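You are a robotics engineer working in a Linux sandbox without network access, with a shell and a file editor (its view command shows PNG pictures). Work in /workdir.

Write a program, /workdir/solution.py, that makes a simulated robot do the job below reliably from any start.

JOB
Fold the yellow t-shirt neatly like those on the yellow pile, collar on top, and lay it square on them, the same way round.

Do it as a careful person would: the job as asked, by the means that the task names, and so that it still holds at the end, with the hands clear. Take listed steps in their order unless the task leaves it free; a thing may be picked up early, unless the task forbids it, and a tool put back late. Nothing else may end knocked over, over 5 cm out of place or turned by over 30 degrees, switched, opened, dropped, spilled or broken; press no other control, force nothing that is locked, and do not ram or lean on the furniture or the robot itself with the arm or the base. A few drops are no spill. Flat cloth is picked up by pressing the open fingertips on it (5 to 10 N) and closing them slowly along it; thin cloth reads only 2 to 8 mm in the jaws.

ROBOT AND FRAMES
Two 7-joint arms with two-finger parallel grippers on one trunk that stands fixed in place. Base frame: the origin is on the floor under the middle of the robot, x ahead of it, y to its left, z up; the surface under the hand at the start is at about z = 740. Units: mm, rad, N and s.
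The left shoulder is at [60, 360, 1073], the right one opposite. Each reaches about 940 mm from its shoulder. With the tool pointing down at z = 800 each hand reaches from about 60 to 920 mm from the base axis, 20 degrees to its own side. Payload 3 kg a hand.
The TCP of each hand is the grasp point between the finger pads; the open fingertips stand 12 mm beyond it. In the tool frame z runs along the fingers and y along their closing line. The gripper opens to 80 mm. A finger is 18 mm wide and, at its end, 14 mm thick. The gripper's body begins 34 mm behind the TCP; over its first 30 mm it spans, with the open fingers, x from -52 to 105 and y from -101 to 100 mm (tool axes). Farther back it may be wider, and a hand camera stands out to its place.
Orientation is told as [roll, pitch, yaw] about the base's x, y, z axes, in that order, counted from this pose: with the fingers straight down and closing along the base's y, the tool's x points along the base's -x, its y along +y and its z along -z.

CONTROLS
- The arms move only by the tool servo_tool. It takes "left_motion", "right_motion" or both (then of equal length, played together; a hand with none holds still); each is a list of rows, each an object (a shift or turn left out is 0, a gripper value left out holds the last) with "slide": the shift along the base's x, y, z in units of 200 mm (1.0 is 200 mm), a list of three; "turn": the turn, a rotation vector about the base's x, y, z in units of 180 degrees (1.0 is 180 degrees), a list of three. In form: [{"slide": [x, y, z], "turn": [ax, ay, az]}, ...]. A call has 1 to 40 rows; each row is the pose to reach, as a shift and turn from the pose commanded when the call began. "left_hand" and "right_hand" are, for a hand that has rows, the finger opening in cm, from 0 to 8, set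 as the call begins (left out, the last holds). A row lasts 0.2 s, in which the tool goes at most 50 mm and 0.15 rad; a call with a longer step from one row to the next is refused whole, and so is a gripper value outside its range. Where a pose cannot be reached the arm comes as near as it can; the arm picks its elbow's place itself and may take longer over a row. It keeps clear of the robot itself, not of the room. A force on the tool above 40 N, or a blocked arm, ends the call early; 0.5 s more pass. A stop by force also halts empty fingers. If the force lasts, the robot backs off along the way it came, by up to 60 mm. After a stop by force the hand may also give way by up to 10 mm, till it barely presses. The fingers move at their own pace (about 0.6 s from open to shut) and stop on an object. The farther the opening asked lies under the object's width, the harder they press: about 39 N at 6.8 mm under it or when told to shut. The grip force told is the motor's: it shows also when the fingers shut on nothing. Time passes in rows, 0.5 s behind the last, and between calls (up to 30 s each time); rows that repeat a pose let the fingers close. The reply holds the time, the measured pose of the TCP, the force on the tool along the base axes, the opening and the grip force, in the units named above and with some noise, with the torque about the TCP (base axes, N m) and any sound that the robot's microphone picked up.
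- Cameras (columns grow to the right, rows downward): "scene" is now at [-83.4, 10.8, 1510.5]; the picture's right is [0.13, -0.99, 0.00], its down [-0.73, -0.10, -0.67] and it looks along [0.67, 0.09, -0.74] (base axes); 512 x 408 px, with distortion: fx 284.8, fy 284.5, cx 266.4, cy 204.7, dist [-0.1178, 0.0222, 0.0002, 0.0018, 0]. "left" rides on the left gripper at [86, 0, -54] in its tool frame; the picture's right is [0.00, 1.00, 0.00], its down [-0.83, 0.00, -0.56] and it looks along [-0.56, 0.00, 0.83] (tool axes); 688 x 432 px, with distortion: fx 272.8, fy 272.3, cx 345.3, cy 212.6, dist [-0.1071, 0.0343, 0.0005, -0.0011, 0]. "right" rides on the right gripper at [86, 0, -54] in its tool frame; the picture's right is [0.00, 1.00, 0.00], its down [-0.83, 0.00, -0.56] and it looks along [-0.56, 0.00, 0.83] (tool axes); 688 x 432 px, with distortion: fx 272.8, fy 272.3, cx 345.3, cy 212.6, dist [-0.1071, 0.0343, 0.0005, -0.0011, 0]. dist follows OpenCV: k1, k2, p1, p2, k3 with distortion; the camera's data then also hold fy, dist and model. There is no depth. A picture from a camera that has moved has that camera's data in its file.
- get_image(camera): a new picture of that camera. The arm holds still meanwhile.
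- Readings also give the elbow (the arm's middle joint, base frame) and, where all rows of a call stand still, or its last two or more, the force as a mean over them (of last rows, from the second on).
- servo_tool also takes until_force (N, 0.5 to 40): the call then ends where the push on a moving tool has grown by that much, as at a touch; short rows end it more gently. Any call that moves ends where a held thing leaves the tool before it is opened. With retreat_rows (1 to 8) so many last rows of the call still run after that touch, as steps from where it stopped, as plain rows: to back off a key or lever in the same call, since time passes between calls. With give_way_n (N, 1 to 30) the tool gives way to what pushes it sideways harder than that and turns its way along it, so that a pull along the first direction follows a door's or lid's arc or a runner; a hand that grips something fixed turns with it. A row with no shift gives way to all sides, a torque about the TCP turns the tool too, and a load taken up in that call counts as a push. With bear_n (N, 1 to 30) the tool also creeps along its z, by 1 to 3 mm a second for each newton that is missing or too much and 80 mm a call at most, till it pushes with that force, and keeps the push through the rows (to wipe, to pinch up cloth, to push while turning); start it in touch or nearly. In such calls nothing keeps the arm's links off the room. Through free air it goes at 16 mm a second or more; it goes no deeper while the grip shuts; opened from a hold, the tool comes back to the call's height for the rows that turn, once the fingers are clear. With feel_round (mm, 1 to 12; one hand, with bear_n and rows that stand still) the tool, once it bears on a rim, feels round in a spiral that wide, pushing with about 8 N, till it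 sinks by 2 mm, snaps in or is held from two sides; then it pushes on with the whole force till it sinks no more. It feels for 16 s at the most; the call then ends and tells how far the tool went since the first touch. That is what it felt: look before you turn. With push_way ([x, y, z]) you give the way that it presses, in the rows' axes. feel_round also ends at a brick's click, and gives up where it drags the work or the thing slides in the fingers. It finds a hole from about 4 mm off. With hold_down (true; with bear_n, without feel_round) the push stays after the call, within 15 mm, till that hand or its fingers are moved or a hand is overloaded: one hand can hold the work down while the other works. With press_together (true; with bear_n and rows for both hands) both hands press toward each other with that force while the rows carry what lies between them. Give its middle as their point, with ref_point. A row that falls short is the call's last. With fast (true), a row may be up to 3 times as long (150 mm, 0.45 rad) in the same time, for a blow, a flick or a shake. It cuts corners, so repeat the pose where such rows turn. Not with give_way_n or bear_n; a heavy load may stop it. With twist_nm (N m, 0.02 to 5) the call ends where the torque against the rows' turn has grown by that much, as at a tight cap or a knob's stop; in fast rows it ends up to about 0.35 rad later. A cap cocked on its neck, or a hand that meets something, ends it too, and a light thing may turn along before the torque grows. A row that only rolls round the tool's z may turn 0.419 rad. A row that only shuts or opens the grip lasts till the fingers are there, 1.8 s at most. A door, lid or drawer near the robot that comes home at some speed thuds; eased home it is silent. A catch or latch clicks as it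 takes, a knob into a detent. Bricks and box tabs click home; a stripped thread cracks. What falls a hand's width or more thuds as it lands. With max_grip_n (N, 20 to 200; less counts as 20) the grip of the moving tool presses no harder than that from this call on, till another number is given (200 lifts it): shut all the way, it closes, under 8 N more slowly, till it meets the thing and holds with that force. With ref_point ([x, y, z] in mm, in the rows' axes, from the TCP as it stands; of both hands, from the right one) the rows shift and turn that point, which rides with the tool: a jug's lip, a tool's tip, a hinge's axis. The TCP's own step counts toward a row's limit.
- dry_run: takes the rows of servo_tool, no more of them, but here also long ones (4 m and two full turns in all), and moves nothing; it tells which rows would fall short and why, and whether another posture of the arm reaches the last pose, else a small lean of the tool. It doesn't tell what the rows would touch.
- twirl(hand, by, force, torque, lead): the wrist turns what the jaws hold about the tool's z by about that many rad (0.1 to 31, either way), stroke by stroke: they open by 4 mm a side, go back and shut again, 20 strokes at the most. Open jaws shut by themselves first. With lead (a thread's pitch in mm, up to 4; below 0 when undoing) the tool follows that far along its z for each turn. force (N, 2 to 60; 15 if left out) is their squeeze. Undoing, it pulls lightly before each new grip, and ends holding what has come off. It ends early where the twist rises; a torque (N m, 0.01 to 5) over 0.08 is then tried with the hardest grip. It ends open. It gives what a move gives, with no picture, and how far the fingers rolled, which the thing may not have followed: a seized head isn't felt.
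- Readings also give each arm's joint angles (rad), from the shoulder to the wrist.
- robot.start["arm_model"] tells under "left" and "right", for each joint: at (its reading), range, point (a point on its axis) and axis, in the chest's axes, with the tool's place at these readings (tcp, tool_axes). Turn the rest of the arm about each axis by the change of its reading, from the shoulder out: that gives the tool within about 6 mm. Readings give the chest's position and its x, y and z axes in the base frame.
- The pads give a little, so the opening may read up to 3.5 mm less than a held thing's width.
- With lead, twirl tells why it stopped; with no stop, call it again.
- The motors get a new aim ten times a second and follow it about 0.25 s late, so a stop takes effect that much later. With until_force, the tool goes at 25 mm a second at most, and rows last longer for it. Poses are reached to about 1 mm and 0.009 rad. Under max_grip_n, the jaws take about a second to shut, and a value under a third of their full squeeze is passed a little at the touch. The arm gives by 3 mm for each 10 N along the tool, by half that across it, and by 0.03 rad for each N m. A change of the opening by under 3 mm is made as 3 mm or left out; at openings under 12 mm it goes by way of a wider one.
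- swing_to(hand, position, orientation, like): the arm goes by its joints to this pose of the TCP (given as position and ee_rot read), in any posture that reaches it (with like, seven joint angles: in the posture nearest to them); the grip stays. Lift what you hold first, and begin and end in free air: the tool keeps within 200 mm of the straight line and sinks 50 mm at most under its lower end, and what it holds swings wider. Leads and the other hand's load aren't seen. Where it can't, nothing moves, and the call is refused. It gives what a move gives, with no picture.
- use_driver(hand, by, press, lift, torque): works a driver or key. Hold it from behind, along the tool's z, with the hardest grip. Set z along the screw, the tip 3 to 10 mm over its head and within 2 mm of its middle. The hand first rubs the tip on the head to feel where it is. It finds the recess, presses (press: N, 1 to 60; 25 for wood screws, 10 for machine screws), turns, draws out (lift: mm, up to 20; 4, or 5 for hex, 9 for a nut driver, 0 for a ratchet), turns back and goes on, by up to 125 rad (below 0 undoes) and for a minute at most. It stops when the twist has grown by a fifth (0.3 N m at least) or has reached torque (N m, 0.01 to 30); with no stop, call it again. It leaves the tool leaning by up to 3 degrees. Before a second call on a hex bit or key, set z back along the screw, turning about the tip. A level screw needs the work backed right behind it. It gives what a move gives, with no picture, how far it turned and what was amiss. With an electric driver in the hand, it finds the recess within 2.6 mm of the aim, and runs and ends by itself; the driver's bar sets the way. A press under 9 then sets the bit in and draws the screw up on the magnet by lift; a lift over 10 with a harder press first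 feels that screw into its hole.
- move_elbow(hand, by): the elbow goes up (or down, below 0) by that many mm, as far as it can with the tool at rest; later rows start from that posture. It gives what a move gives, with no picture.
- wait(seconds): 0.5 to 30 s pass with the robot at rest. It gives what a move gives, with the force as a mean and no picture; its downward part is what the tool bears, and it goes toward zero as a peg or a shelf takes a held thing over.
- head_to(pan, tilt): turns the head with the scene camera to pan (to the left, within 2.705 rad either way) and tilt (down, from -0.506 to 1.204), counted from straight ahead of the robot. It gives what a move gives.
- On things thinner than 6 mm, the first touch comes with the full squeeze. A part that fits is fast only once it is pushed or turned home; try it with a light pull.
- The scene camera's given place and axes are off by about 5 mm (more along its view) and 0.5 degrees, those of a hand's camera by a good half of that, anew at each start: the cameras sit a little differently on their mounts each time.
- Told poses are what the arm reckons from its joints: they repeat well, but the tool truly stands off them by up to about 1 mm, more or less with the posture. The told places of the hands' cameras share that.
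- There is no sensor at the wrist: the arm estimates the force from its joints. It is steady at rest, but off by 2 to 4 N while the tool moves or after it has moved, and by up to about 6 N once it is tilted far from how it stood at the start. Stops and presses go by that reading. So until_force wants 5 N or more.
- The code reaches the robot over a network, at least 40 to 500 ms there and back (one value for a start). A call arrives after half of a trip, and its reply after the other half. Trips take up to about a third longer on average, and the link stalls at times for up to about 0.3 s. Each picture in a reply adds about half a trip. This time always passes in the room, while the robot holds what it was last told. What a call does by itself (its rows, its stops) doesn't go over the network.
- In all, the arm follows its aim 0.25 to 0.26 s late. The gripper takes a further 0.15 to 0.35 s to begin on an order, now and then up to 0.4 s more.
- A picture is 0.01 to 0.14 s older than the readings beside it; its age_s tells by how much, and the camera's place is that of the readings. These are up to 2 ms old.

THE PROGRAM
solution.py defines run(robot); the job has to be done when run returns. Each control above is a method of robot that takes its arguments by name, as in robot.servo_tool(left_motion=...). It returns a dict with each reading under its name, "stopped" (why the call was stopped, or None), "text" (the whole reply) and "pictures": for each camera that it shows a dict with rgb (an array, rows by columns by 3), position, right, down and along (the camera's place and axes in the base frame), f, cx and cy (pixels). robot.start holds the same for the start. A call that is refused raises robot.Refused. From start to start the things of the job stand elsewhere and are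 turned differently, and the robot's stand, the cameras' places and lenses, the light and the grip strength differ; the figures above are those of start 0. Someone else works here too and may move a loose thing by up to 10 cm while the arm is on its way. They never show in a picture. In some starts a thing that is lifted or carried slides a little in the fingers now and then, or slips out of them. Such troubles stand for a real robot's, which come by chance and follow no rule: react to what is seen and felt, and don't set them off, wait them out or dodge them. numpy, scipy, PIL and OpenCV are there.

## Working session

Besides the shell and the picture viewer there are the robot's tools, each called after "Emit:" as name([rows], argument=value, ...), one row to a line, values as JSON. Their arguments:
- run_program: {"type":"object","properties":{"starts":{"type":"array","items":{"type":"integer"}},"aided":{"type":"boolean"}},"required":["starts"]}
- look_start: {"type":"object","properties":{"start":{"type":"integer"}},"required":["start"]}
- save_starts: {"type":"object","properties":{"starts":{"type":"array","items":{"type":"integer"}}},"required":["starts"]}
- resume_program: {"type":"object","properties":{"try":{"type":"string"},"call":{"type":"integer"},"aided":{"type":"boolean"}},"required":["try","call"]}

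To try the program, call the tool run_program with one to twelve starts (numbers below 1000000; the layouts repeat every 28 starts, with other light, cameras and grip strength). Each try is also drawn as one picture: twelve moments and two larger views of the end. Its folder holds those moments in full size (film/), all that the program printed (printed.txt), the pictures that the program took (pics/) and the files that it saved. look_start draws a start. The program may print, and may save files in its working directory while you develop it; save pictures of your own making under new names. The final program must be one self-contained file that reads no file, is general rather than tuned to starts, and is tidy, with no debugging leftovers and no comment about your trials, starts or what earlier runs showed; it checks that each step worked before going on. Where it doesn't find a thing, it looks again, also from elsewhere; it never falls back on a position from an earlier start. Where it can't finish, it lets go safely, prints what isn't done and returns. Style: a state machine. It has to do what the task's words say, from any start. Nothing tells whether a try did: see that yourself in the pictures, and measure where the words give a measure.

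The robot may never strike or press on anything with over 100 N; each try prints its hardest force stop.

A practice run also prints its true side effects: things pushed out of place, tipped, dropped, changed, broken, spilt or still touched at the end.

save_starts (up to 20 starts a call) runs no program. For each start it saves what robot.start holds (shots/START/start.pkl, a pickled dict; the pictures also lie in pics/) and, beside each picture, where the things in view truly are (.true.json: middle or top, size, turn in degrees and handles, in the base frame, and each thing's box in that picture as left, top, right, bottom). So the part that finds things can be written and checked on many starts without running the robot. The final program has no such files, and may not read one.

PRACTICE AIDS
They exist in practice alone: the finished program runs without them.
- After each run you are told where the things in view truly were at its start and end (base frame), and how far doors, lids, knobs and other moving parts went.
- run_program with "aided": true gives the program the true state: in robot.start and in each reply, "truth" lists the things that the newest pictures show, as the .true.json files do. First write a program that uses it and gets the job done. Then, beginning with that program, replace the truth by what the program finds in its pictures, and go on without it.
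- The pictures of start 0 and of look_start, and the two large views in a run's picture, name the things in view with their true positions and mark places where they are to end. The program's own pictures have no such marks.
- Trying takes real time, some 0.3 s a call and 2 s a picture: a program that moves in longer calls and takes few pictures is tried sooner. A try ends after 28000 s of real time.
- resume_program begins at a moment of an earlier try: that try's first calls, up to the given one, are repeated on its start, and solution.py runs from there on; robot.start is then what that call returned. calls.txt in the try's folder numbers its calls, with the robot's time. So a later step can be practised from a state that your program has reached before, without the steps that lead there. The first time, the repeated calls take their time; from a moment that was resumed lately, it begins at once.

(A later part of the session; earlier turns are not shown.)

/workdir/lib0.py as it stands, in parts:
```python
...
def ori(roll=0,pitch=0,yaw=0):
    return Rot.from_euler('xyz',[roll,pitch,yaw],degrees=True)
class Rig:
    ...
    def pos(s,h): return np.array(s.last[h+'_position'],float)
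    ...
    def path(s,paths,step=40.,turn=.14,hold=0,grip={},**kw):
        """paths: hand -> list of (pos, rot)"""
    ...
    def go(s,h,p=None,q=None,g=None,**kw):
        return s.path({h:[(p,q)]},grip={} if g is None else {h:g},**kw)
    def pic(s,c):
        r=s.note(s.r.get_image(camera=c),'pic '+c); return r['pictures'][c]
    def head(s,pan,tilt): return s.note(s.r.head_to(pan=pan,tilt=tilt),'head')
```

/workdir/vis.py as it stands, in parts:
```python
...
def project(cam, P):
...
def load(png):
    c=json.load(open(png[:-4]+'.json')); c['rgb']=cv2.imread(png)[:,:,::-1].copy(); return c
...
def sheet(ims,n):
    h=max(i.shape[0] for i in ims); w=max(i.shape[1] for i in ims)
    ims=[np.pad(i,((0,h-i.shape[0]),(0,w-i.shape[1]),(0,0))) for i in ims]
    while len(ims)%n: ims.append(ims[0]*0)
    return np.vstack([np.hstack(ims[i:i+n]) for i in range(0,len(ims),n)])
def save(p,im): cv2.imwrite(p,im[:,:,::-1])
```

View /workdir/v/a.png

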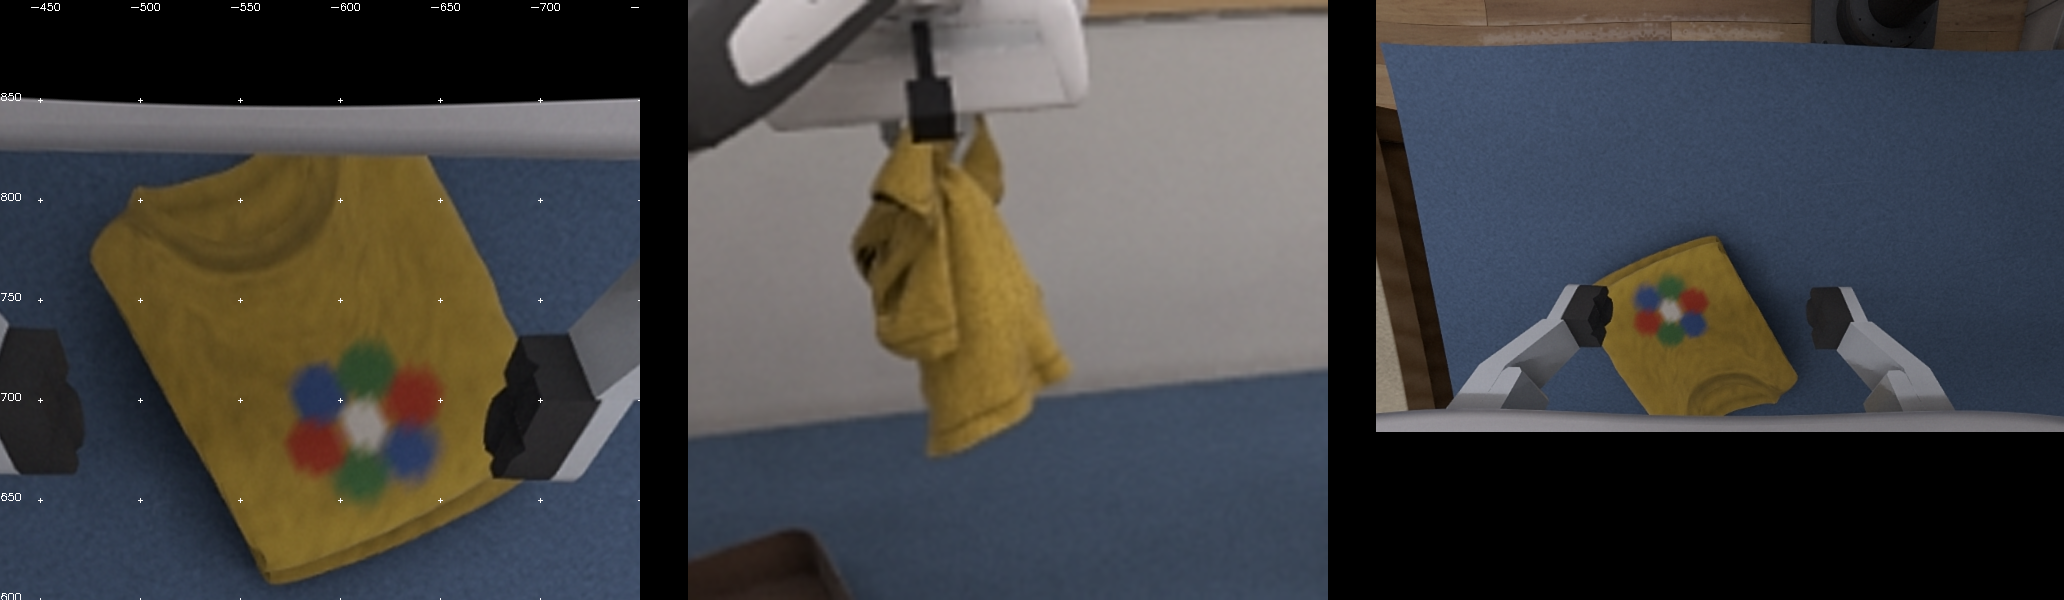

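```bash
cd /workdir; cat > kin.py <<'EOF'
import numpy as np, pickle
from scipy.spatial.transform import Rotation as Rot
from scipy.optimize import least_squares
D=pickle.load(open('/workdir/shots/0/start.pkl','rb'))
DOWN=np.diag([-1.,1.,-1.])
def rod(a,t):
    K=np.array([[0,-a[2],a[1]],[a[2],0,-a[0]],[-a[1],a[0],0]]); return np.eye(3)+np.sin(t)*K+(1-np.cos(t))*K@K
class Arm:
    def __init__(s,h):
        m=D['arm_model'][h]; s.at=np.array(m['at']); s.rng=np.array(m['range'])
        s.pt=np.array(m['point'])+[0,0,1073.]; s.ax=np.array(m['axis']); s.ax/=np.linalg.norm(s.ax,axis=1)[:,None]
        s.tcp=np.array(m['tcp'])+[0,0,1073.]; s.T=np.array(m['tool_axes']).T
    def fk(s,q):
        R=np.eye(3); t=np.zeros(3); P=[];A=[]
        for i in range(7):
            P.append(R@s.pt[i]+t); A.append(R@s.ax[i])
            r=rod(s.ax[i],q[i]-s.at[i]); t=t+R@(s.pt[i]-r@s.pt[i]); R=R@r
        p=R@s.tcp+t; P=np.array(P);A=np.array(A)
        J=np.vstack([np.cross(A,p-P).T,A.T*200])
        return p,R@s.T,P,J
    def ik(s,p,R,q,it=60):
        q=np.array(q,float)
        for _ in range(it):
            pp,RR,P,J=s.fk(q)
            e=np.r_[p-pp,200*Rot.from_matrix(R@RR.T).as_rotvec()]
            if np.linalg.norm(e)<.3: break
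            free=np.ones(7,bool)
            for k in range(3):
                Jf=J*free; dq=Jf.T@np.linalg.solve(Jf@Jf.T+100*np.eye(6),e)
                hit=((q+dq<s.rng[:,0])|(q+dq>s.rng[:,1]))&free
                if not hit.any(): break
                free&=~hit
            dq*=min(1,.3/np.abs(dq).max())
            q=np.clip(q+dq,s.rng[:,0],s.rng[:,1])
        return q,np.linalg.norm(e)
    def track(s,way,q=None,verbose=True):
        q=s.at.copy() if q is None else q
        out=[]
        for p,rot in way:
            p0,R0,_,_=s.fk(q); R=rot.as_matrix()@DOWN; p=np.array(p,float)
            rv=Rot.from_matrix(R@R0.T).as_rotvec(); n=int(max(np.linalg.norm(p-p0)/40,np.linalg.norm(rv)/.14))+1; worst=0
            for i in range(1,n+1):
                q,e=s.ik(p0+(p-p0)*i/n,Rot.from_rotvec(rv*i/n).as_matrix()@R0,q); worst=max(worst,e)
            P=s.fk(q)[2]
            if verbose: print(p,'err %.1f worst %.1f'%(e,worst),'q',q.round(2),'margin %.2f'%np.minimum(q-s.rng[:,0],s.rng[:,1]-q).min(),'elbow',P[3].round(),'wrist',P[5].round())
            out.append((e,worst,q))
        return out
EOF
python3 -c "
from kin import *
from lib0 import ori
L,R=Arm('left'),Arm('right')
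# horizontal: pitch -90 -> fingers along +x
print((ori(0,-90,0).as_matrix()@DOWN).round(2))
for yaw in (30,50,70):
  print('yaw',yaw)
  R.track([([550,-200,1000],ori(0,-60,yaw)),([550,-100,900],ori(0,-70,yaw)),([550,-100,1450],ori(0,-60,yaw)),([550,-100,1450],ori(0,-30,yaw))])
  L.track([([550,100,1000],ori(0,-60,-yaw)),([550,-100,900],ori(0,-70,-yaw)),([550,-100,1450],ori(0,-60,-yaw)),([550,-100,1450],ori(0,-30,-yaw))])
"

```

```text
[[-0.  0.  1.]
 [ 0.  1.  0.]
 [-1.  0. -0.]]
yaw 30
[ 550. -200. 1000.] err 16.0 worst 16.0 q [-1.28  0.51  1.57  2.78  0.15 -0.58 -0.67] margin 0.00 elbow [ 184. -484. 1349.] wrist [ 340. -266. 1061.]
[ 550. -100.  900.] err 83.6 worst 83.6 q [-0.76  0.66  1.17  2.61  0.07 -0.58 -0.67] margin 0.00 elbow [ 271. -455. 1303.] wrist [ 368. -212. 1011.]
[ 550. -100. 1450.] err 0.0 worst 0.3 q [-2.29  0.44  2.84  1.98 -0.23  0.54  0.12] margin 0.02 elbow [  37. -423. 1393.] wrist [ 362. -221. 1478.]
[ 550. -100. 1450.] err 0.0 worst 0.0 q [-2.23  0.18  2.78  1.45 -0.07  1.33  0.01] margin 0.08 elbow [  95. -362. 1398.] wrist [ 395. -191. 1585.]
[ 550.  100. 1000.] err 20.7 worst 20.7 q [ 2.86 -0.14 -2.37  2.65  0.02 -0.56 -0.13] margin 0.01 elbow [ 175.  334. 1377.] wrist [ 358.  202. 1056.]
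[ 550. -100.  900.] err 104.3 worst 104.3 q [ 2.86 -0.97 -2.05  2.24  0.2  -0.56 -0.85] margin 0.01 elbow [ 351.  369. 1221.] wrist [390.  55. 989.]
[ 550. -100. 1450.] err 0.3 worst 1.5 q [ 2.52  0.2  -1.87  1.6  -0.02  0.57  0.24] margin 0.34 elbow [  75.  273. 1388.] wrist [ 368.   29. 1480.]
[ 550. -100. 1450.] err 0.3 worst 0.3 q [ 1.33  0.51 -1.06  0.72  0.47  1.57  0.06] margin 0.61 elbow [ 176.  195. 1330.] wrist [ 397.   -5. 1585.]
yaw 50
[ 550. -200. 1000.] err 0.2 worst 0.2 q [ 1.19 -0.18 -0.92  2.53  1.94  0.46 -2.44] margin 0.51 elbow [ 118. -393. 1393.] wrist [ 413. -275. 1162.]
[ 550. -100.  900.] err 0.0 worst 0.1 q [ 1.25  0.34 -0.84  2.49  2.54  0.98 -2.67] margin 0.32 elbow [ 169. -229. 1352.] wrist [ 411. -203. 1044.]
[ 550. -100. 1450.] err 0.0 worst 0.3 q [ 0.65 -0.4  -0.18  1.92  0.48  0.67 -0.65] margin 1.11 elbow [  31. -401. 1396.] wrist [ 371. -230. 1493.]
[ 550. -100. 1450.] err 0.0 worst 0.0 q [ 0.58 -0.14 -0.14  1.41  0.2   1.39 -0.43] margin 1.30 elbow [  98. -349. 1397.] wrist [ 411. -209. 1589.]
[ 550.  100. 1000.] err 0.1 worst 0.2 q [ 0.7  -0.01 -0.22  2.41  2.22  0.43 -2.47] margin 0.63 elbow [ 131.  324. 1390.] wrist [ 415.  176. 1163.]
[ 550. -100.  900.] err 5.2 worst 5.2 q [ 1.59  0.69 -0.86  2.08  2.83  0.72 -2.43] margin 0.03 elbow [ 118.  117. 1283.] wrist [ 401.   -3. 1038.]
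[ 550. -100. 1450.] err 0.1 worst 0.3 q [ 1.42 -0.07 -0.66  1.61  0.13  0.54 -0.2 ] margin 1.12 elbow [ 116.  323. 1393.] wrist [ 394.   59. 1479.]
[ 550. -100. 1450.] err 0.1 worst 0.3 q [ 1.15  0.41 -0.72  0.76  0.43  1.54 -0.23] margin 0.65 elbow [ 185.  217. 1339.] wrist [ 420.   23. 1586.]
yaw 70
[ 550. -200. 1000.] err 0.0 worst 0.3 q [ 0.74 -0.06 -0.62  2.48  1.51  0.86 -2.29] margin 0.55 elbow [ 128. -363. 1393.] wrist [ 436. -318. 1154.]
[ 550. -100.  900.] err 0.0 worst 0.0 q [ 0.8   0.33 -0.52  2.41  2.05  1.11 -2.64] margin 0.63 elbow [ 208. -268. 1349.] wrist [ 452. -243. 1043.]
[ 550. -100. 1450.] err 0.0 worst 0.0 q [ 0.72 -0.32 -0.34  1.78  0.75  1.01 -1.05] margin 1.26 elbow [  60. -397. 1398.] wrist [ 409. -263. 1516.]
[ 550. -100. 1450.] err 0.0 worst 0.0 q [ 0.68 -0.06 -0.31  1.29  0.37  1.55 -0.8 ] margin 1.18 elbow [ 123. -342. 1393.] wrist [ 437. -226. 1599.]
[ 550.  100. 1000.] err 0.0 worst 0.1 q [ 0.54  0.01 -0.19  2.41  1.71  0.73 -2.29] margin 0.63 elbow [ 141.  329. 1388.] wrist [ 436.  219. 1154.]
[ 550. -100.  900.] err 0.0 worst 0.0 q [ 0.71  0.49 -0.03  2.05  2.33  0.75 -2.68] margin 0.53 elbow [ 230.  219. 1314.] wrist [ 456.   44. 1045.]
[ 550. -100. 1450.] err 0.0 worst 0.0 q [ 0.69 -0.   -0.02  1.5   0.68  0.8  -0.81] margin 1.37 elbow [ 124.  309. 1389.] wrist [ 418.   75. 1501.]
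[ 550. -100. 1450.] err 1.2 worst 1.2 q [ 0.62  0.52  0.13  0.47  0.18  1.69 -0.44] margin 0.36 elbow [ 239.  219. 1307.] wrist [ 455.   50. 1588.]
```

```bash
cd /workdir; python3 -c "
from vis import *
rows=[]
for s in range(28):
    d=pickle.load(open(f'shots/{s}/start.pkl','rb'))
    line=[]
    for c in ('scene','left','right'):
        im=cv2.GaussianBlur(d['pictures'][c]['rgb'],(0,0),1)
        hsv=cv2.cvtColor(im.astype(np.float32)/255,cv2.COLOR_RGB2HSV)
        t=json.load(open(f'shots/{s}/pics/000_{c}.true.json'))['things']
        b=[x['box'] for x in t if x['name']=='yellow t-shirt']
        if not b: continue
        l,tp,r,bt=b[0]; p=hsv[tp:bt,l:r].reshape(-1,3); m=(p[:,0]>30)&(p[:,0]<70)&(p[:,1]>.45)
        blue=hsv[(hsv[...,0]>190)&(hsv[...,0]<250)&(hsv[...,1]>.25)]
        line.append('%s H %s S %s V %s tb %s'%(c[0],np.percentile(p[m,0],[5,50,95]).round(),np.percentile(p[m,1],[5,50]).round(2),np.percentile(p[m,2],[50]).round(2),np.median(blue,0).round(2)))
        if c=='scene':
            top_=hsv[:60].reshape(-1,3); k=top_[(top_[:,1]>.45)&(top_[:,0]<60)]
            if len(k): line.append('cork H %s S %s'%(np.percentile(k[:,0],[50,95]).round(),np.percentile(k[:,1],[50]).round(2)))
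    print(s,' | '.join(line[:3]))
"

```

```text
0 s H [34. 40. 41.] S [0.53 0.64] V [0.39] tb [216.32   0.33   0.38] | cork H [30. 31.] S [0.55] | l H [37. 40. 42.] S [0.5  0.61] V [0.46] tb [219.47   0.37   0.49]
1 s H [34. 40. 41.] S [0.58 0.67] V [0.3] tb [216.52   0.33   0.28] | cork H [30. 31.] S [0.57] | l H [37. 42. 43.] S [0.53 0.66] V [0.33] tb [215.     0.34   0.33]
2 s H [34. 40. 42.] S [0.54 0.65] V [0.29] tb [216.     0.35   0.29] | cork H [31. 32.] S [0.55] | l H [37. 42. 43.] S [0.54 0.66] V [0.27] tb [214.62   0.35   0.29]Traceback (most recent call last):
  File "<string>", line 15, in <module>
    line.append('%s H %s S %s V %s tb %s'%(c[0],np.percentile(p[m,0],[5,50,95]).round(),np.percentile(p[m,1],[5,50]).round(2),np.percentile(p[m,2],[50]).round(2),np.median(blue,0).round(2)))
                                                ~~~~~~~~~~~~~^^^^^^^^^^^^^^^^^^
    return _quantile_unchecked(
        a, q, axis, out, overwrite_input, method, keepdims, weights)
    return _ureduce(a,
                    func=_quantile_ureduce_func,
    ...<5 lines>...
                    overwrite_input=overwrite_input,
                    method=method)
    r = func(a, **kwargs)
    result = _quantile(arr,
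                       quantiles=q,
    ...<2 lines>...
                       out=out,
                       weights=wgt)
    slices_having_nans = np.isnan(arr[-1, ...])
                                  ~~~^^^^^^^^^
IndexError: index -1 is out of bounds for axis 0 with size 0
```

```bash
cd /workdir; python3 -c "
from vis import *
rows=[]
for s in range(28):
    d=pickle.load(open(f'shots/{s}/start.pkl','rb'))
    line=[]
    for c in ('scene','left','right'):
        im=cv2.GaussianBlur(d['pictures'][c]['rgb'],(0,0),1)
        hsv=cv2.cvtColor(im.astype(np.float32)/255,cv2.COLOR_RGB2HSV)
        t=json.load(open(f'shots/{s}/pics/000_{c}.true.json'))['things']
        b=[x['box'] for x in t if x['name']=='yellow t-shirt']
        if not b: continue
        l,tp,r,bt=b[0]; p=hsv[max(tp,0):bt,max(l,0):r].reshape(-1,3); m=(p[:,0]>28)&(p[:,0]<70)&(p[:,1]>.45)
        if m.sum()<10: continue
        white=im[(hsv[...,1]<.2)&(hsv[...,2]>np.percentile(hsv[...,2],70))].mean(0)
        line.append('%s H%s S%.2f V%.2f w%s'%(c[0],np.percentile(p[m,0],[10,50]).round(),np.median(p[m,1]),np.median(p[m,2]),(white/white[1]).round(2)[::2]))
        if c=='scene':
            top_=hsv[:60].reshape(-1,3); k=top_[(top_[:,1]>.45)&(top_[:,0]<60)]
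            if len(k): line.append('cork H%s S%.2f'%(np.percentile(k[:,0],[50,95]).round(),np.median(k[:,1])))
    print(s,' | '.join(line))
"

```

```text
0 s H[35. 40.] S0.64 V0.39 w[1.04 0.99] | cork H[30. 31.] S0.55 | l H[38. 40.] S0.61 V0.46 w[1.03 1.05] | r H[39. 41.] S0.65 V0.31 w[1.03 1.02]
1 s H[36. 40.] S0.67 V0.30 w[1.05 0.99] | cork H[30. 31.] S0.57 | l H[39. 42.] S0.66 V0.33 w[1.03 0.98] | r H[40. 42.] S0.66 V0.36 w[1.02 0.98]
2 s H[36. 40.] S0.65 V0.29 w[1.03 1.  ] | cork H[31. 32.] S0.55 | l H[39. 42.] S0.67 V0.27 w[1.02 0.99] | r H[40. 42.] S0.65 V0.38 w[1.02 0.99]
3 s H[35. 39.] S0.65 V0.35 w[1.06 0.98] | cork H[30. 31.] S0.56 | l H[37. 39.] S0.66 V0.40 w[1.07 0.98] | r H[39. 40.] S0.65 V0.48 w[1.04 0.99]
4 s H[40. 42.] S0.60 V0.37 w[1.   1.05] | cork H[31. 32.] S0.49 | l H[41. 44.] S0.60 V0.33 w[0.99 1.05] | r H[48. 49.] S0.56 V0.42 w[0.92 1.07]
5 s H[34. 39.] S0.64 V0.35 w[1.06 1.02] | cork H[28. 29.] S0.55 | l H[36. 39.] S0.65 V0.35 w[1.07 1.02] | r H[36. 38.] S0.65 V0.43 w[1.08 1.02]
6 s H[38. 41.] S0.64 V0.44 w[1.02 0.97] | cork H[32. 33.] S0.54 | l H[40. 42.] S0.65 V0.36 w[1.02 0.97] | r H[40. 42.] S0.67 V0.31 w[1.01 1.  ]
7 s H[40. 42.] S0.57 V0.45 w[1.   1.08] | cork H[30. 31.] S0.47 | l H[41. 43.] S0.61 V0.28 w[0.98 1.09] | r H[39. 42.] S0.60 V0.38 w[1.  1.1]
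8 s H[36. 40.] S0.66 V0.43 w[1.05 0.95] | cork H[31. 32.] S0.57 | l H[36. 40.] S0.68 V0.41 w[1.07 0.93] | r H[37. 39.] S0.68 V0.46 w[1.07 0.94]
9 s H[34. 38.] S0.65 V0.48 w[1.07 0.98] | cork H[28. 30.] S0.57 | l H[34. 38.] S0.71 V0.42 w[1.1  0.89] | r H[36. 38.] S0.67 V0.52 w[1.1  0.95]
10 s H[38. 41.] S0.64 V0.36 w[1.03 1.01] | cork H[31. 32.] S0.52 | l H[39. 42.] S0.65 V0.29 w[1.01 1.  ] | r H[40. 43.] S0.64 V0.37 w[1.   1.02]
11 s H[37. 40.] S0.62 V0.30 w[1.02 1.07] | cork H[29. 30.] S0.51 | l H[38. 41.] S0.62 V0.29 w[1.01 1.09] | r H[44. 45.] S0.57 V0.38 w[0.95 1.11]
12 s H[42. 44.] S0.56 V0.36 w[0.97 1.12] | cork H[31. 32.] S0.46 | l H[37. 40.] S0.62 V0.36 w[1.04 1.05] | r H[43. 44.] S0.59 V0.40 w[0.96 1.11]
13 s H[37. 41.] S0.67 V0.36 w[1.04 0.96] | cork H[32. 33.] S0.57 | l H[38. 40.] S0.70 V0.34 w[1.06 0.94] | r H[39. 42.] S0.66 V0.45 w[1.02 0.97]
14 s H[34. 37.] S0.65 V0.35 w[1.09 1.03] | cork H[27. 28.] S0.55 | l H[39. 43.] S0.62 V0.30 w[1.01 1.04] | r H[37. 40.] S0.65 V0.40 w[1.04 1.03]
15 s H[35. 39.] S0.62 V0.41 w[1.05 1.02] | cork H[28. 29.] S0.53 | l H[39. 41.] S0.61 V0.45 w[1.03 1.04] | r H[39. 41.] S0.63 V0.42 w[1.02 1.02]
16 s H[34. 39.] S0.65 V0.38 w[1.05 0.99] | cork H[29. 31.] S0.56 | l H[36. 39.] S0.67 V0.39 w[1.08 0.97] | r H[36. 38.] S0.67 V0.55 w[1.1  0.96]
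17 s H[36. 39.] S0.69 V0.35 w[1.08 0.94] | cork H[30. 32.] S0.59 | l H[34. 36.] S0.75 V0.30 w[1.13 0.91] | r H[37. 40.] S0.69 V0.40 w[1.08 0.93]
18 s H[32. 35.] S0.68 V0.42 w[1.15 0.96] | cork H[26. 27.] S0.60 | l H[37. 40.] S0.65 V0.33 w[1.05 1.01] | r H[37. 39.] S0.64 V0.42 w[1.06 1.02]
19 s H[38. 42.] S0.59 V0.37 w[1.   1.06] | cork H[31. 32.] S0.48 | l H[39. 42.] S0.64 V0.31 w[1.02 1.01] | r H[42. 44.] S0.61 V0.36 w[0.98 1.03]
20 s H[38. 41.] S0.60 V0.38 w[1.01 1.07] | cork H[30. 31.] S0.49 | l H[37. 40.] S0.63 V0.34 w[1.03 1.05] | r H[38. 41.] S0.61 V0.40 w[1.02 1.09]
21 s H[35. 40.] S0.70 V0.24 w[1.05 0.97] | cork H[31. 32.] S0.60 | l H[38. 41.] S0.66 V0.42 w[1.05 0.95] | r H[51. 51.] S0.56 V0.42 w[0.89 1.05]
22 s H[35. 39.] S0.64 V0.49 w[1.06 0.99] | cork H[29. 30.] S0.56 | l H[36. 38.] S0.69 V0.43 w[1.1  0.95] | r H[36. 38.] S0.66 V0.56 w[1.07 0.98]
23 s H[34. 38.] S0.65 V0.40 w[1.06 1.01] | cork H[28. 29.] S0.55 | l H[36. 38.] S0.70 V0.39 w[1.11 0.95] | r H[35. 37.] S0.68 V0.48 w[1.1  0.97]
24 s H[35. 40.] S0.64 V0.38 w[1.04 0.97] | cork H[31. 32.] S0.56 | l H[38. 40.] S0.70 V0.31 w[1.06 0.94] | r H[41. 43.] S0.65 V0.47 w[1.01 0.96]
25 s H[42. 45.] S0.58 V0.32 w[0.96 1.08] | cork H[32. 34.] S0.47 | l H[40. 42.] S0.60 V0.36 w[1.   1.08] | r H[39. 41.] S0.62 V0.41 w[1.02 1.04]
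26 s H[35. 39.] S0.60 V0.36 w[1.03 1.08] | cork H[28. 29.] S0.50 | l H[36. 38.] S0.66 V0.32 w[1.08 1.03] | r H[39. 41.] S0.60 V0.38 w[1.01 1.11]
27 s H[41. 43.] S0.57 V0.35 w[0.98 1.1 ] | cork H[30. 31.] S0.46 | l H[38. 41.] S0.61 V0.32 w[1.01 1.09] | r H[40. 42.] S0.60 V0.33 w[1.   1.09]
```

```bash
cd /workdir; cat >> lib0.py <<'EOF'
from vis import project, top
def balance(rgb):
    im=cv2.GaussianBlur(rgb,(0,0),1).astype(np.float32)
    mx=im.max(2); sat=1-im.min(2)/np.maximum(mx,1)
    m=(sat<.2)&(mx>np.percentile(mx,60))&(mx<245)
    w=np.median(im[m]/im[m][:,1:2],0) if m.sum()>200 else np.ones(3)
    return (1/w).astype(np.float32)
def yellow(rgb,gain):
    im=cv2.GaussianBlur(rgb.astype(np.float32),(0,0),.8)*gain/255
    hsv=cv2.cvtColor(im,cv2.COLOR_RGB2HSV)
    return (hsv[...,0]>36)&(hsv[...,0]<62)&(hsv[...,1]>.45)&(hsv[...,2]>.06)
def sample(mask,uv,outside):
    u=np.round(uv[...,0]).astype(int); v=np.round(uv[...,1]).astype(int)
    ok=(u>=0)&(v>=0)&(u<mask.shape[1])&(v<mask.shape[0])
    out=np.full(u.shape,outside); out[ok]=mask[v[ok],u[ok]]; return out
def hull(cams,masks,c,r,z,s=6.):
    G=np.stack(np.meshgrid(np.arange(c[0]-r,c[0]+r,s),np.arange(c[1]-r,c[1]+r,s),np.arange(z[0],z[1],s),indexing='ij'),-1).reshape(-1,3)
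    for cam,m in zip(cams,masks):
        G=G[sample(m,project(cam,G),False)]
    return G
def truth(R):
    return [t for t in R.last.get('truth',[]) if t['name']=='yellow t-shirt']
EOF
cat > solution.py <<'EOF'
import sys,os
sys.path.insert(0,'/workdir')
from lib0 import *
SG={'left':1,'right':-1}
OT={'left':'right','right':'left'}
def side(h,pitch=-75): return ori(0,pitch,-75*SG[h])
def run(robot):
    R=Rig(robot); P=robot.start['pictures']
    gain={c:balance(P[c]['rgb']) for c in P}
    c=np.array(truth(R)[0]['centre'])
    H=np.array([560.,-80.])
    R.path({'left':[([c[0],c[1],880],ori())],'right':[([480,-400,1150],side('right'))]},step=48)
    R.go('left',[c[0],c[1],800],step=25)
    R.go('left',g=0)
    R.path({'left':[([c[0]-60,c[1],1150],ori(0,-20,0)),([*H,1400],side('left',-45))]},step=48)
    R.head(-.1,.45)
    h='left'
    for k in range(3):
        o=OT[h]; top_=R.pos(h)
        sc=R.pic('scene'); print(truth(R)); ms=yellow(sc['rgb'],gain['scene'])
        G=hull([sc],[ms],top_,1,(800,top_[2]))
        G=np.array([[top_[0],top_[1]+dy,z] for dy in range(-120,121,5) for z in range(800,int(top_[2]),5)],float)
        G=G[sample(ms,project(sc,G),False)]
        z=max(G[:,2].min(),900); print('guess',z)
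        d=side(o).as_matrix()@DOWN[:,2]
        R.go(o,np.array([*top_[:2],z])-d*260,side(o),g=80,step=48)
        sc=R.pic('scene'); ms=yellow(sc['rgb'],gain['scene'])
        hc=R.pic(o); mh=yellow(hc['rgb'],gain[o]); print(truth(R))
        G=hull([sc,hc],[ms,mh],top_,170,(800,top_[2]))
        z0=np.sort(G[:,2])[5]; tip=G[(G[:,2]<z0+25)].mean(0); tip[2]=z0+20
        print('tip',tip,np.ptp(G[(G[:,2]<z0+25)],axis=0))
        R.path({o:[(tip-d*110,None),(tip+d*8,None)]},step=35)
        R.pic(o)
        R.go(o,g=0)
        L=np.linalg.norm(tip-top_); print('L',L)
        w=L*(.4 if k<2 else .47)
        R.path({h:[([H[0],H[1]+SG[h]*w,1300],side(h,-45))],o:[([H[0],H[1]+SG[o]*w,1300],side(o,-45))]},step=40,hold=2)
        R.pic('scene'); print(truth(R))
        if k==2: break
        R.go(h,g=80)
        R.path({h:[([480,H[1]+SG[h]*380,1250],side(h))],o:[([*H,1530],side(o,-60))]},step=40,hold=3)
        h=o
EOF
```

```text
(no output)
```

Emit:
run_program(starts=[1,2,7], aided=true)

```text
start 1: the program ran to its end; ended at 61 s after 36 calls; force stops 0; side effects: painting tee is still touched; picture: runs/004_start1/film.png
truly, at the start (base frame, mm): yellow t-shirt middle [600.0, 200.0, 778.0], its own corners (two of the hem, then the upper outer ends) [[584.0, 167.0, 746.0], [580.0, 226.0, 746.0], [552.0, 280.0, 746.0], [651.0, 167.0, 746.0]], the middle of its top edge [601.0, 244.0, 792.0], 18% lying open; felt basket middle [592.0, 209.0, 770.0], turned -77.0 degrees
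truly, at the end (base frame, mm): yellow t-shirt middle [570.0, -98.0, 1205.0], its own corners (two of the hem, then the upper outer ends) [[561.0, -300.0, 1266.0], [561.0, -145.0, 1075.0], [562.0, 121.0, 1290.0], [582.0, -219.0, 1039.0]], the middle of its top edge [587.0, 26.0, 1127.0], 21% lying open
ene] t=49.5 real=349 L=[559.9, -79.8, 1530.0] 2.1 F=[2.2, 2.1, -2.1] R=[479.7, -460.5, 1250.1] 79.6 F=[2.0, -1.6, -1.3] stop=None pics=['scene']
[{'name': 'yellow t-shirt', 'centre': [562.0, -98.0, 1289.0], 'corners': [[632.0, -23.0, 1305.0], [528.0, -30.0, 1204.0], [503.0, -118.0, 1170.0], [617.0, -175.0, 1159.0]], 'top_z': 1554.0, 'own_corners': [[535.0, -80.0, 1046.0], [540.0, -30.0, 1205.0], [563.0, -93.0, 1522.0], [572.0, -65.0, 1106.0]], 'lies_open': 0.1, 'neck': [624.0, -43.0, 1357.0]}]
guess 1025.0
[29 servo] t=51.9 real=357 L=[559.5, -80.2, 1530.3] 2.1 F=[0.7, 1.6, -0.4] R=[495.0, -321.7, 1092.5] 79.6 F=[2.5, -3.5, -2.2] stop=None pics=[]
[30 pic scene] t=51.9 real=360 L=[559.5, -80.2, 1530.3] 2.1 F=[0.7, 1.6, -0.4] R=[495.0, -321.7, 1092.5] 79.6 F=[2.5, -3.5, -2.2] stop=None pics=['scene']
[31 pic right] t=51.9 real=363 L=[559.5, -80.2, 1530.3] 2.1 F=[0.7, 1.6, -0.4] R=[495.0, -321.7, 1092.5] 79.6 F=[2.5, -3.5, -2.2] stop=None pics=['right']
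[{'name': 'yellow t-shirt', 'centre': [563.0, -104.0, 1289.0], 'corners': [[646.0, -47.0, 1303.0], [517.0, -47.0, 1201.0], [502.0, -130.0, 1175.0], [618.0, -179.0, 1160.0]], 'top_z': 1554.0, 'own_corners': [[535.0, -89.0, 1046.0], [528.0, -44.0, 1202.0], [562.0, -93.0, 1523.0], [574.0, -76.0, 1106.0]], 'lies_open': 0.1, 'neck': [633.0, -61.0, 1355.0]}]
tip [ 537.03300493 -104.79507389 1078.        ] [36. 66. 30.]
[32 servo] t=55.5 real=376 L=[559.6, -80.2, 1530.2] 2.1 F=[-0.4, 0.7, -1.0] R=[539.3, -97.6, 1075.6] 79.6 F=[0.5, -1.2, -1.9] stop=None pics=[]
[33 pic right] t=55.5 real=378 L=[559.6, -80.2, 1530.2] 2.1 F=[-0.4, 0.7, -1.0] R=[539.3, -97.6, 1075.6] 79.6 F=[0.5, -1.2, -1.9] stop=None pics=['right']
[34 servo] t=57.8 real=388 L=[560.1, -79.6, 1529.7] 2.1 F=[-0.2, 0.6, -0.3] R=[539.2, -98.1, 1075.7] 2.5 F=[1.1, -1.0, -2.6] stop=None pics=[]
L 453.26774999172096
[35 servo] t=60.7 real=404 L=[559.3, 132.2, 1300.1] 2.1 F=[0.9, -1.0, 0.2] R=[560.3, -292.6, 1300.4] 2.5 F=[1.3, -1.7, -2.4] stop=None pics=[]
[36 pic scene] t=60.7 real=407 L=[559.3, 132.2, 1300.1] 2.1 F=[0.9, -1.0, 0.2] R=[560.3, -292.6, 1300.4] 2.5 F=[1.3, -1.7, -2.4] stop=None pics=['scene']
[{'name': 'yellow t-shirt', 'centre': [570.0, -98.0, 1205.0], 'corners': [[580.0, -296.0, 1312.0], [578.0, 129.0, 1306.0], [559.0, 137.0, 1320.0], [555.0, -310.0, 1294.0]], 'top_z': 1323.0, 'own_corners': [[561.0, -300.0, 1266.0], [560.0, -145.0, 1074.0], [562.0, 121.0, 1290.0], [586.0, -220.0, 1040.0]], 'lies_open': 0.21, 'neck': [588.0, 26.0, 1127.0]}]

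start 2: the program ran to its end; ended at 51 s after 36 calls; force stops 0; side effects: painting tee is still touched; picture: runs/004_start2/film.png
truly, at the start (base frame, mm): yellow t-shirt middle [698.0, 123.0, 778.0], its own corners (two of the hem, then the upper outer ends) [[682.0, 90.0, 746.0], [678.0, 149.0, 746.0], [649.0, 202.0, 746.0], [749.0, 91.0, 746.0]], the middle of its top edge [698.0, 167.0, 792.0], 19% lying open; felt basket middle [690.0, 132.0, 770.0], turned -76.0 degrees
truly, at the end (base frame, mm): yellow t-shirt middle [557.0, -89.0, 1196.0], its own corners (two of the hem, then the upper outer ends) [[564.0, -285.0, 1269.0], [590.0, -117.0, 1078.0], [555.0, 144.0, 1286.0], [544.0, -228.0, 1033.0]], the middle of its top edge [564.0, 20.0, 1105.0], 22% lying open
cs=[]
[28 pic scene] t=38.3 real=293 L=[560.0, -80.2, 1529.9] 2.6 F=[0.5, 0.0, 0.4] R=[480.3, -460.1, 1249.7] 80.0 F=[2.7, 5.1, 1.3] stop=None pics=['scene']
[{'name': 'yellow t-shirt', 'centre': [562.0, -110.0, 1300.0], 'corners': [[638.0, -94.0, 1103.0], [598.0, -10.0, 1290.0], [479.0, -122.0, 1136.0], [549.0, -179.0, 1142.0]], 'top_z': 1551.0, 'own_corners': [[626.0, -108.0, 1067.0], [582.0, -98.0, 1229.0], [557.0, -65.0, 1511.0], [562.0, -96.0, 1098.0]], 'lies_open': 0.1, 'neck': [599.0, -30.0, 1344.0]}]
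guess 1085.0
[29 servo] t=39.9 real=300 L=[560.1, -80.1, 1530.3] 2.6 F=[1.7, -0.9, 0.7] R=[495.1, -322.2, 1152.3] 80.0 F=[3.9, 4.0, 2.8] stop=None pics=[]
[30 pic scene] t=39.9 real=302 L=[560.1, -80.1, 1530.3] 2.6 F=[1.7, -0.9, 0.7] R=[495.1, -322.2, 1152.3] 80.0 F=[3.9, 4.0, 2.8] stop=None pics=['scene']
[31 pic right] t=39.9 real=303 L=[560.1, -80.1, 1530.3] 2.6 F=[1.7, -0.9, 0.7] R=[495.1, -322.2, 1152.3] 80.0 F=[3.9, 4.0, 2.8] stop=None pics=['right']
[{'name': 'yellow t-shirt', 'centre': [565.0, -105.0, 1301.0], 'corners': [[641.0, -91.0, 1077.0], [608.0, -10.0, 1291.0], [484.0, -111.0, 1132.0], [563.0, -172.0, 1142.0]], 'top_z': 1551.0, 'own_corners': [[633.0, -88.0, 1069.0], [582.0, -93.0, 1230.0], [557.0, -65.0, 1512.0], [561.0, -87.0, 1099.0]], 'lies_open': 0.1, 'neck': [604.0, -29.0, 1345.0]}]
tip [ 602.91891892 -112.68648649 1096.        ] [96. 60. 24.]
[32 servo] t=42.5 real=316 L=[560.2, -79.8, 1530.2] 2.6 F=[0.8, -1.5, -0.5] R=[604.7, -105.5, 1094.7] 80.0 F=[2.6, 2.6, 3.1] stop=None pics=[]
[33 pic right] t=42.5 real=317 L=[560.2, -79.8, 1530.2] 2.6 F=[0.8, -1.5, -0.5] R=[604.7, -105.5, 1094.7] 80.0 F=[2.6, 2.6, 3.1] stop=None pics=['right']
[34 servo] t=48.1 real=343 L=[560.2, -80.4, 1530.7] 2.6 F=[0.7, -1.3, 0.7] R=[604.6, -105.9, 1094.1] 4.5 F=[2.9, 3.3, 3.4] stop=None pics=[]
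L 437.2260461196308
[35 servo] t=50.7 real=359 L=[559.9, 125.2, 1299.6] 2.6 F=[1.7, -1.4, 0.3] R=[559.5, -285.8, 1299.5] 4.5 F=[4.2, 2.8, 0.8] stop=None pics=[]
[36 pic scene] t=50.7 real=362 L=[559.9, 125.2, 1299.6] 2.6 F=[1.7, -1.4, 0.3] R=[559.5, -285.8, 1299.5] 4.5 F=[4.2, 2.8, 0.8] stop=None pics=['scene']
[{'name': 'yellow t-shirt', 'centre': [556.0, -89.0, 1196.0], 'corners': [[587.0, -278.0, 1293.0], [564.0, 150.0, 1292.0], [554.0, 144.0, 1295.0], [542.0, -272.0, 1304.0]], 'top_z': 1321.0, 'own_corners': [[564.0, -285.0, 1269.0], [586.0, -117.0, 1077.0], [555.0, 145.0, 1286.0], [549.0, -228.0, 1032.0]], 'lies_open': 0.22, 'neck': [558.0, 20.0, 1105.0]}]

start 7: the program ran to its end; ended at 54 s after 36 calls; force stops 0; side effects: painting tee is still touched; picture: runs/004_start7/film.png
truly, at the start (base frame, mm): yellow t-shirt middle [571.0, 102.0, 778.0], its own corners (two of the hem, then the upper outer ends) [[546.0, 74.0, 746.0], [558.0, 133.0, 746.0], [544.0, 191.0, 746.0], [611.0, 58.0, 746.0]], the middle of its top edge [582.0, 145.0, 792.0], 19% lying open; felt basket middle [564.0, 113.0, 770.0], turned -91.0 degrees
truly, at the end (base frame, mm): yellow t-shirt middle [567.0, -60.0, 1232.0], its own corners (two of the hem, then the upper outer ends) [[559.0, -280.0, 1284.0], [580.0, -213.0, 1100.0], [572.0, 10.0, 1231.0], [564.0, -34.0, 1089.0]], the middle of its top edge [563.0, 84.0, 1292.0], 23% lying open
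 t=45.4 real=322 L=[559.7, -80.3, 1530.4] 3.0 F=[4.1, 2.1, -3.3] R=[479.8, -460.1, 1251.0] 80.0 F=[-0.6, 0.8, -1.5] stop=None pics=['scene']
[{'name': 'yellow t-shirt', 'centre': [563.0, -100.0, 1368.0], 'corners': [[618.0, -54.0, 1424.0], [487.0, -70.0, 1339.0], [497.0, -110.0, 1290.0], [600.0, -154.0, 1150.0]], 'top_z': 1559.0, 'own_corners': [[558.0, -128.0, 1126.0], [623.0, -104.0, 1176.0], [568.0, -104.0, 1443.0], [572.0, -56.0, 1306.0]], 'lies_open': 0.09, 'neck': [563.0, -95.0, 1526.0]}]
guess 1125.0
[29 servo] t=47.0 real=330 L=[559.6, -80.2, 1530.2] 3.0 F=[3.4, 1.9, -3.1] R=[494.9, -322.8, 1191.5] 80.0 F=[-2.0, -0.6, 0.0] stop=None pics=[]
[30 pic scene] t=47.0 real=332 L=[559.6, -80.2, 1530.2] 3.0 F=[3.4, 1.9, -3.1] R=[494.9, -322.8, 1191.5] 80.0 F=[-2.0, -0.6, 0.0] stop=None pics=['scene']
[31 pic right] t=47.0 real=334 L=[559.6, -80.2, 1530.2] 3.0 F=[3.4, 1.9, -3.1] R=[494.9, -322.8, 1191.5] 80.0 F=[-2.0, -0.6, 0.0] stop=None pics=['right']
[{'name': 'yellow t-shirt', 'centre': [565.0, -107.0, 1368.0], 'corners': [[619.0, -58.0, 1423.0], [494.0, -74.0, 1335.0], [507.0, -132.0, 1260.0], [599.0, -177.0, 1153.0]], 'top_z': 1559.0, 'own_corners': [[555.0, -160.0, 1127.0], [619.0, -116.0, 1176.0], [570.0, -107.0, 1443.0], [575.0, -64.0, 1304.0]], 'lies_open': 0.1, 'neck': [563.0, -95.0, 1525.0]}]
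tip [ 585.61836735 -123.18046647 1156.        ] [96. 90. 30.]
[32 servo] t=49.8 real=349 L=[559.7, -80.2, 1530.2] 3.0 F=[3.5, 1.8, -3.6] R=[587.9, -115.3, 1154.2] 80.0 F=[-0.3, -0.5, 0.0] stop=None pics=[]
[33 pic right] t=49.8 real=351 L=[559.7, -80.2, 1530.2] 3.0 F=[3.5, 1.8, -3.6] R=[587.9, -115.3, 1154.2] 80.0 F=[-0.3, -0.5, 0.0] stop=None pics=['right']
[34 servo] t=51.6 real=361 L=[559.8, -79.9, 1530.2] 3.0 F=[3.8, 3.1, -3.9] R=[588.1, -115.3, 1154.1] 2.7 F=[-0.2, 0.1, 0.1] stop=None pics=[]
L 377.7378140599818
[35 servo] t=54.2 real=377 L=[560.1, 97.0, 1300.0] 3.0 F=[2.7, 2.0, -2.2] R=[559.9, -258.0, 1299.8] 2.7 F=[-0.6, -0.6, -1.5] stop=None pics=[]
[36 pic scene] t=54.2 real=379 L=[560.1, 97.0, 1300.0] 3.0 F=[2.7, 2.0, -2.2] R=[559.9, -258.0, 1299.8] 2.7 F=[-0.6, -0.6, -1.5] stop=None pics=['scene']
[{'name': 'yellow t-shirt', 'centre': [568.0, -61.0, 1232.0], 'corners': [[565.0, -284.0, 1323.0], [559.0, 129.0, 1302.0], [547.0, 135.0, 1299.0], [544.0, -288.0, 1313.0]], 'top_z': 1331.0, 'own_corners': [[559.0, -280.0, 1284.0], [583.0, -213.0, 1100.0], [572.0, 10.0, 1232.0], [567.0, -34.0, 1089.0]], 'lies_open': 0.23, 'neck': [563.0, 84.0, 1292.0]}]
```

```bash
cd /workdir; cat > sh.py <<'EOF'
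import sys,glob
from vis import *
def pics(run,cam=''):
    return [p for p in sorted(glob.glob(f'/workdir/runs/{run}/pics/*{cam}.png')) if '/000_' not in p]
if __name__=='__main__':
    run=sys.argv[1]; n=int(sys.argv[2]); f=float(sys.argv[3]); sl=slice(*[int(x) if x else None for x in (sys.argv[4] if len(sys.argv)>4 else ':').split(':')])
    ims=[]
    for p in pics(run)[sl]:
        im=cv2.resize(cv2.imread(p)[:,:,::-1],None,fx=f,fy=f,interpolation=cv2.INTER_AREA).copy(); cv2.putText(im,p.split('/')[-1][:-4],(3,14),0,.5,(255,0,0),1); ims.append(im)
    save('/workdir/v/a.png',sheet(ims,n))
EOF
python3 sh.py 004_start1 4 .75; grep -E "^\[[0-9]+ servo|^L |^tip" runs/004_start1/printed.txt | cut -c1-170
```

```text
[1 servo] t=3.7 real=4 L=[599.8, 200.2, 880.3] 80.0 F=[-0.1, -1.0, -2.4] R=[479.8, -400.0, 1150.1] 80.0 F=[0.8, -1.4, -2.3] stop=None pics=[]
[2 servo] t=5.4 real=10 L=[600.6, 200.1, 800.7] 80.0 F=[1.1, -1.9, -0.5] R=[479.6, -400.2, 1150.1] 80.0 F=[0.1, -2.5, -3.0] stop=None pics=[]
[3 servo] t=8.2 real=32 L=[600.4, 200.4, 800.0] 7.6 F=[0.8, -2.1, -0.2] R=[479.8, -400.1, 1150.1] 80.0 F=[0.3, -2.4, -2.7] stop=None pics=[]
[4 servo] t=12.8 real=88 L=[559.9, -80.8, 1400.1] 7.4 F=[0.8, 0.4, -3.1] R=[479.8, -400.4, 1150.1] 80.0 F=[1.4, -2.1, -2.1] stop=None pics=[]
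[7 servo] t=16.4 real=112 L=[560.1, -80.8, 1399.8] 7.4 F=[1.1, 0.2, -1.8] R=[495.2, -322.7, 1227.7] 80.0 F=[1.0, -1.2, -2.9] stop=None pics=[]
tip [ 554.10487805  -80.72804878 1198.        ] [ 72. 108.  24.]
[10 servo] t=20.2 real=143 L=[560.0, -80.7, 1400.0] 7.4 F=[0.7, 0.6, -1.7] R=[556.5, -73.0, 1195.3] 80.0 F=[0.9, -1.7, -2.2] stop=None pics=[]
[12 servo] t=25.0 real=184 L=[560.1, -80.4, 1400.0] 7.4 F=[0.5, 0.1, -1.6] R=[556.2, -73.1, 1195.5] 2.8 F=[1.2, -1.5, -2.3] stop=None pics=[]
L 201.78136400398816
[13 servo] t=27.1 real=208 L=[559.7, 0.5, 1299.9] 7.4 F=[0.0, -1.5, -2.7] R=[559.4, -160.5, 1300.1] 2.8 F=[0.6, -0.9, -2.2] stop=None pics=[]
[15 servo] t=29.3 real=225 L=[559.7, 0.2, 1300.0] 79.8 F=[0.9, -0.9, -2.2] R=[559.6, -160.7, 1300.0] 2.8 F=[0.2, -1.3, -2.7] stop=None pics=[]
[16 servo] t=32.4 real=242 L=[480.2, 300.2, 1249.8] 79.8 F=[3.0, 0.6, -0.1] R=[559.9, -80.0, 1530.2] 2.8 F=[1.4, -1.7, -1.9] stop=None pics=[]
[18 servo] t=34.9 real=256 L=[494.4, 162.8, 1091.9] 79.8 F=[3.3, 1.3, -0.4] R=[560.2, -80.5, 1530.0] 2.8 F=[-0.1, -2.1, -2.4] stop=None pics=[]
tip [ 525.38571429  -44.11428571 1084.        ] [84. 54. 30.]
[21 servo] t=38.6 real=278 L=[526.7, -51.7, 1082.7] 79.8 F=[3.6, 0.1, -1.0] R=[559.7, -79.5, 1530.3] 2.8 F=[-0.7, -1.5, -2.1] stop=None pics=[]
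[23 servo] t=41.1 real=293 L=[527.7, -51.9, 1082.4] 2.1 F=[3.4, 0.0, -0.8] R=[560.2, -79.8, 1530.1] 2.8 F=[0.7, -1.7, -1.3] stop=None pics=[]
L 448.96933125566966
[24 servo] t=44.0 real=312 L=[559.8, 100.1, 1300.0] 2.1 F=[0.6, -0.9, -0.1] R=[559.6, -259.7, 1299.7] 2.8 F=[0.6, -1.9, -1.1] stop=None pics=[]
[26 servo] t=46.4 real=328 L=[559.9, 100.2, 1299.9] 2.1 F=[0.7, -0.7, -0.4] R=[559.7, -259.5, 1299.7] 79.6 F=[0.7, -2.1, -0.8] stop=None pics=[]
[27 servo] t=49.5 real=345 L=[559.9, -79.8, 1530.0] 2.1 F=[2.2, 2.1, -2.1] R=[479.7, -460.5, 1250.1] 79.6 F=[2.0, -1.6, -1.3] stop=None pics=[]
[29 servo] t=51.9 real=357 L=[559.5, -80.2, 1530.3] 2.1 F=[0.7, 1.6, -0.4] R=[495.0, -321.7, 1092.5] 79.6 F=[2.5, -3.5, -2.2] stop=None pics=[]
tip [ 537.03300493 -104.79507389 1078.        ] [36. 66. 30.]
[32 servo] t=55.5 real=376 L=[559.6, -80.2, 1530.2] 2.1 F=[-0.4, 0.7, -1.0] R=[539.3, -97.6, 1075.6] 79.6 F=[0.5, -1.2, -1.9] stop=None pics=[]
[34 servo] t=57.8 real=388 L=[560.1, -79.6, 1529.7] 2.1 F=[-0.2, 0.6, -0.3] R=[539.2, -98.1, 1075.7] 2.5 F=[1.1, -1.0, -2.6] stop=None pics=[]
L 453.26774999172096
[35 servo] t=60.7 real=404 L=[559.3, 132.2, 1300.1] 2.1 F=[0.9, -1.0, 0.2] R=[560.3, -292.6, 1300.4] 2.5 F=[1.3, -1.7, -2.4] stop=None pics=[]
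```

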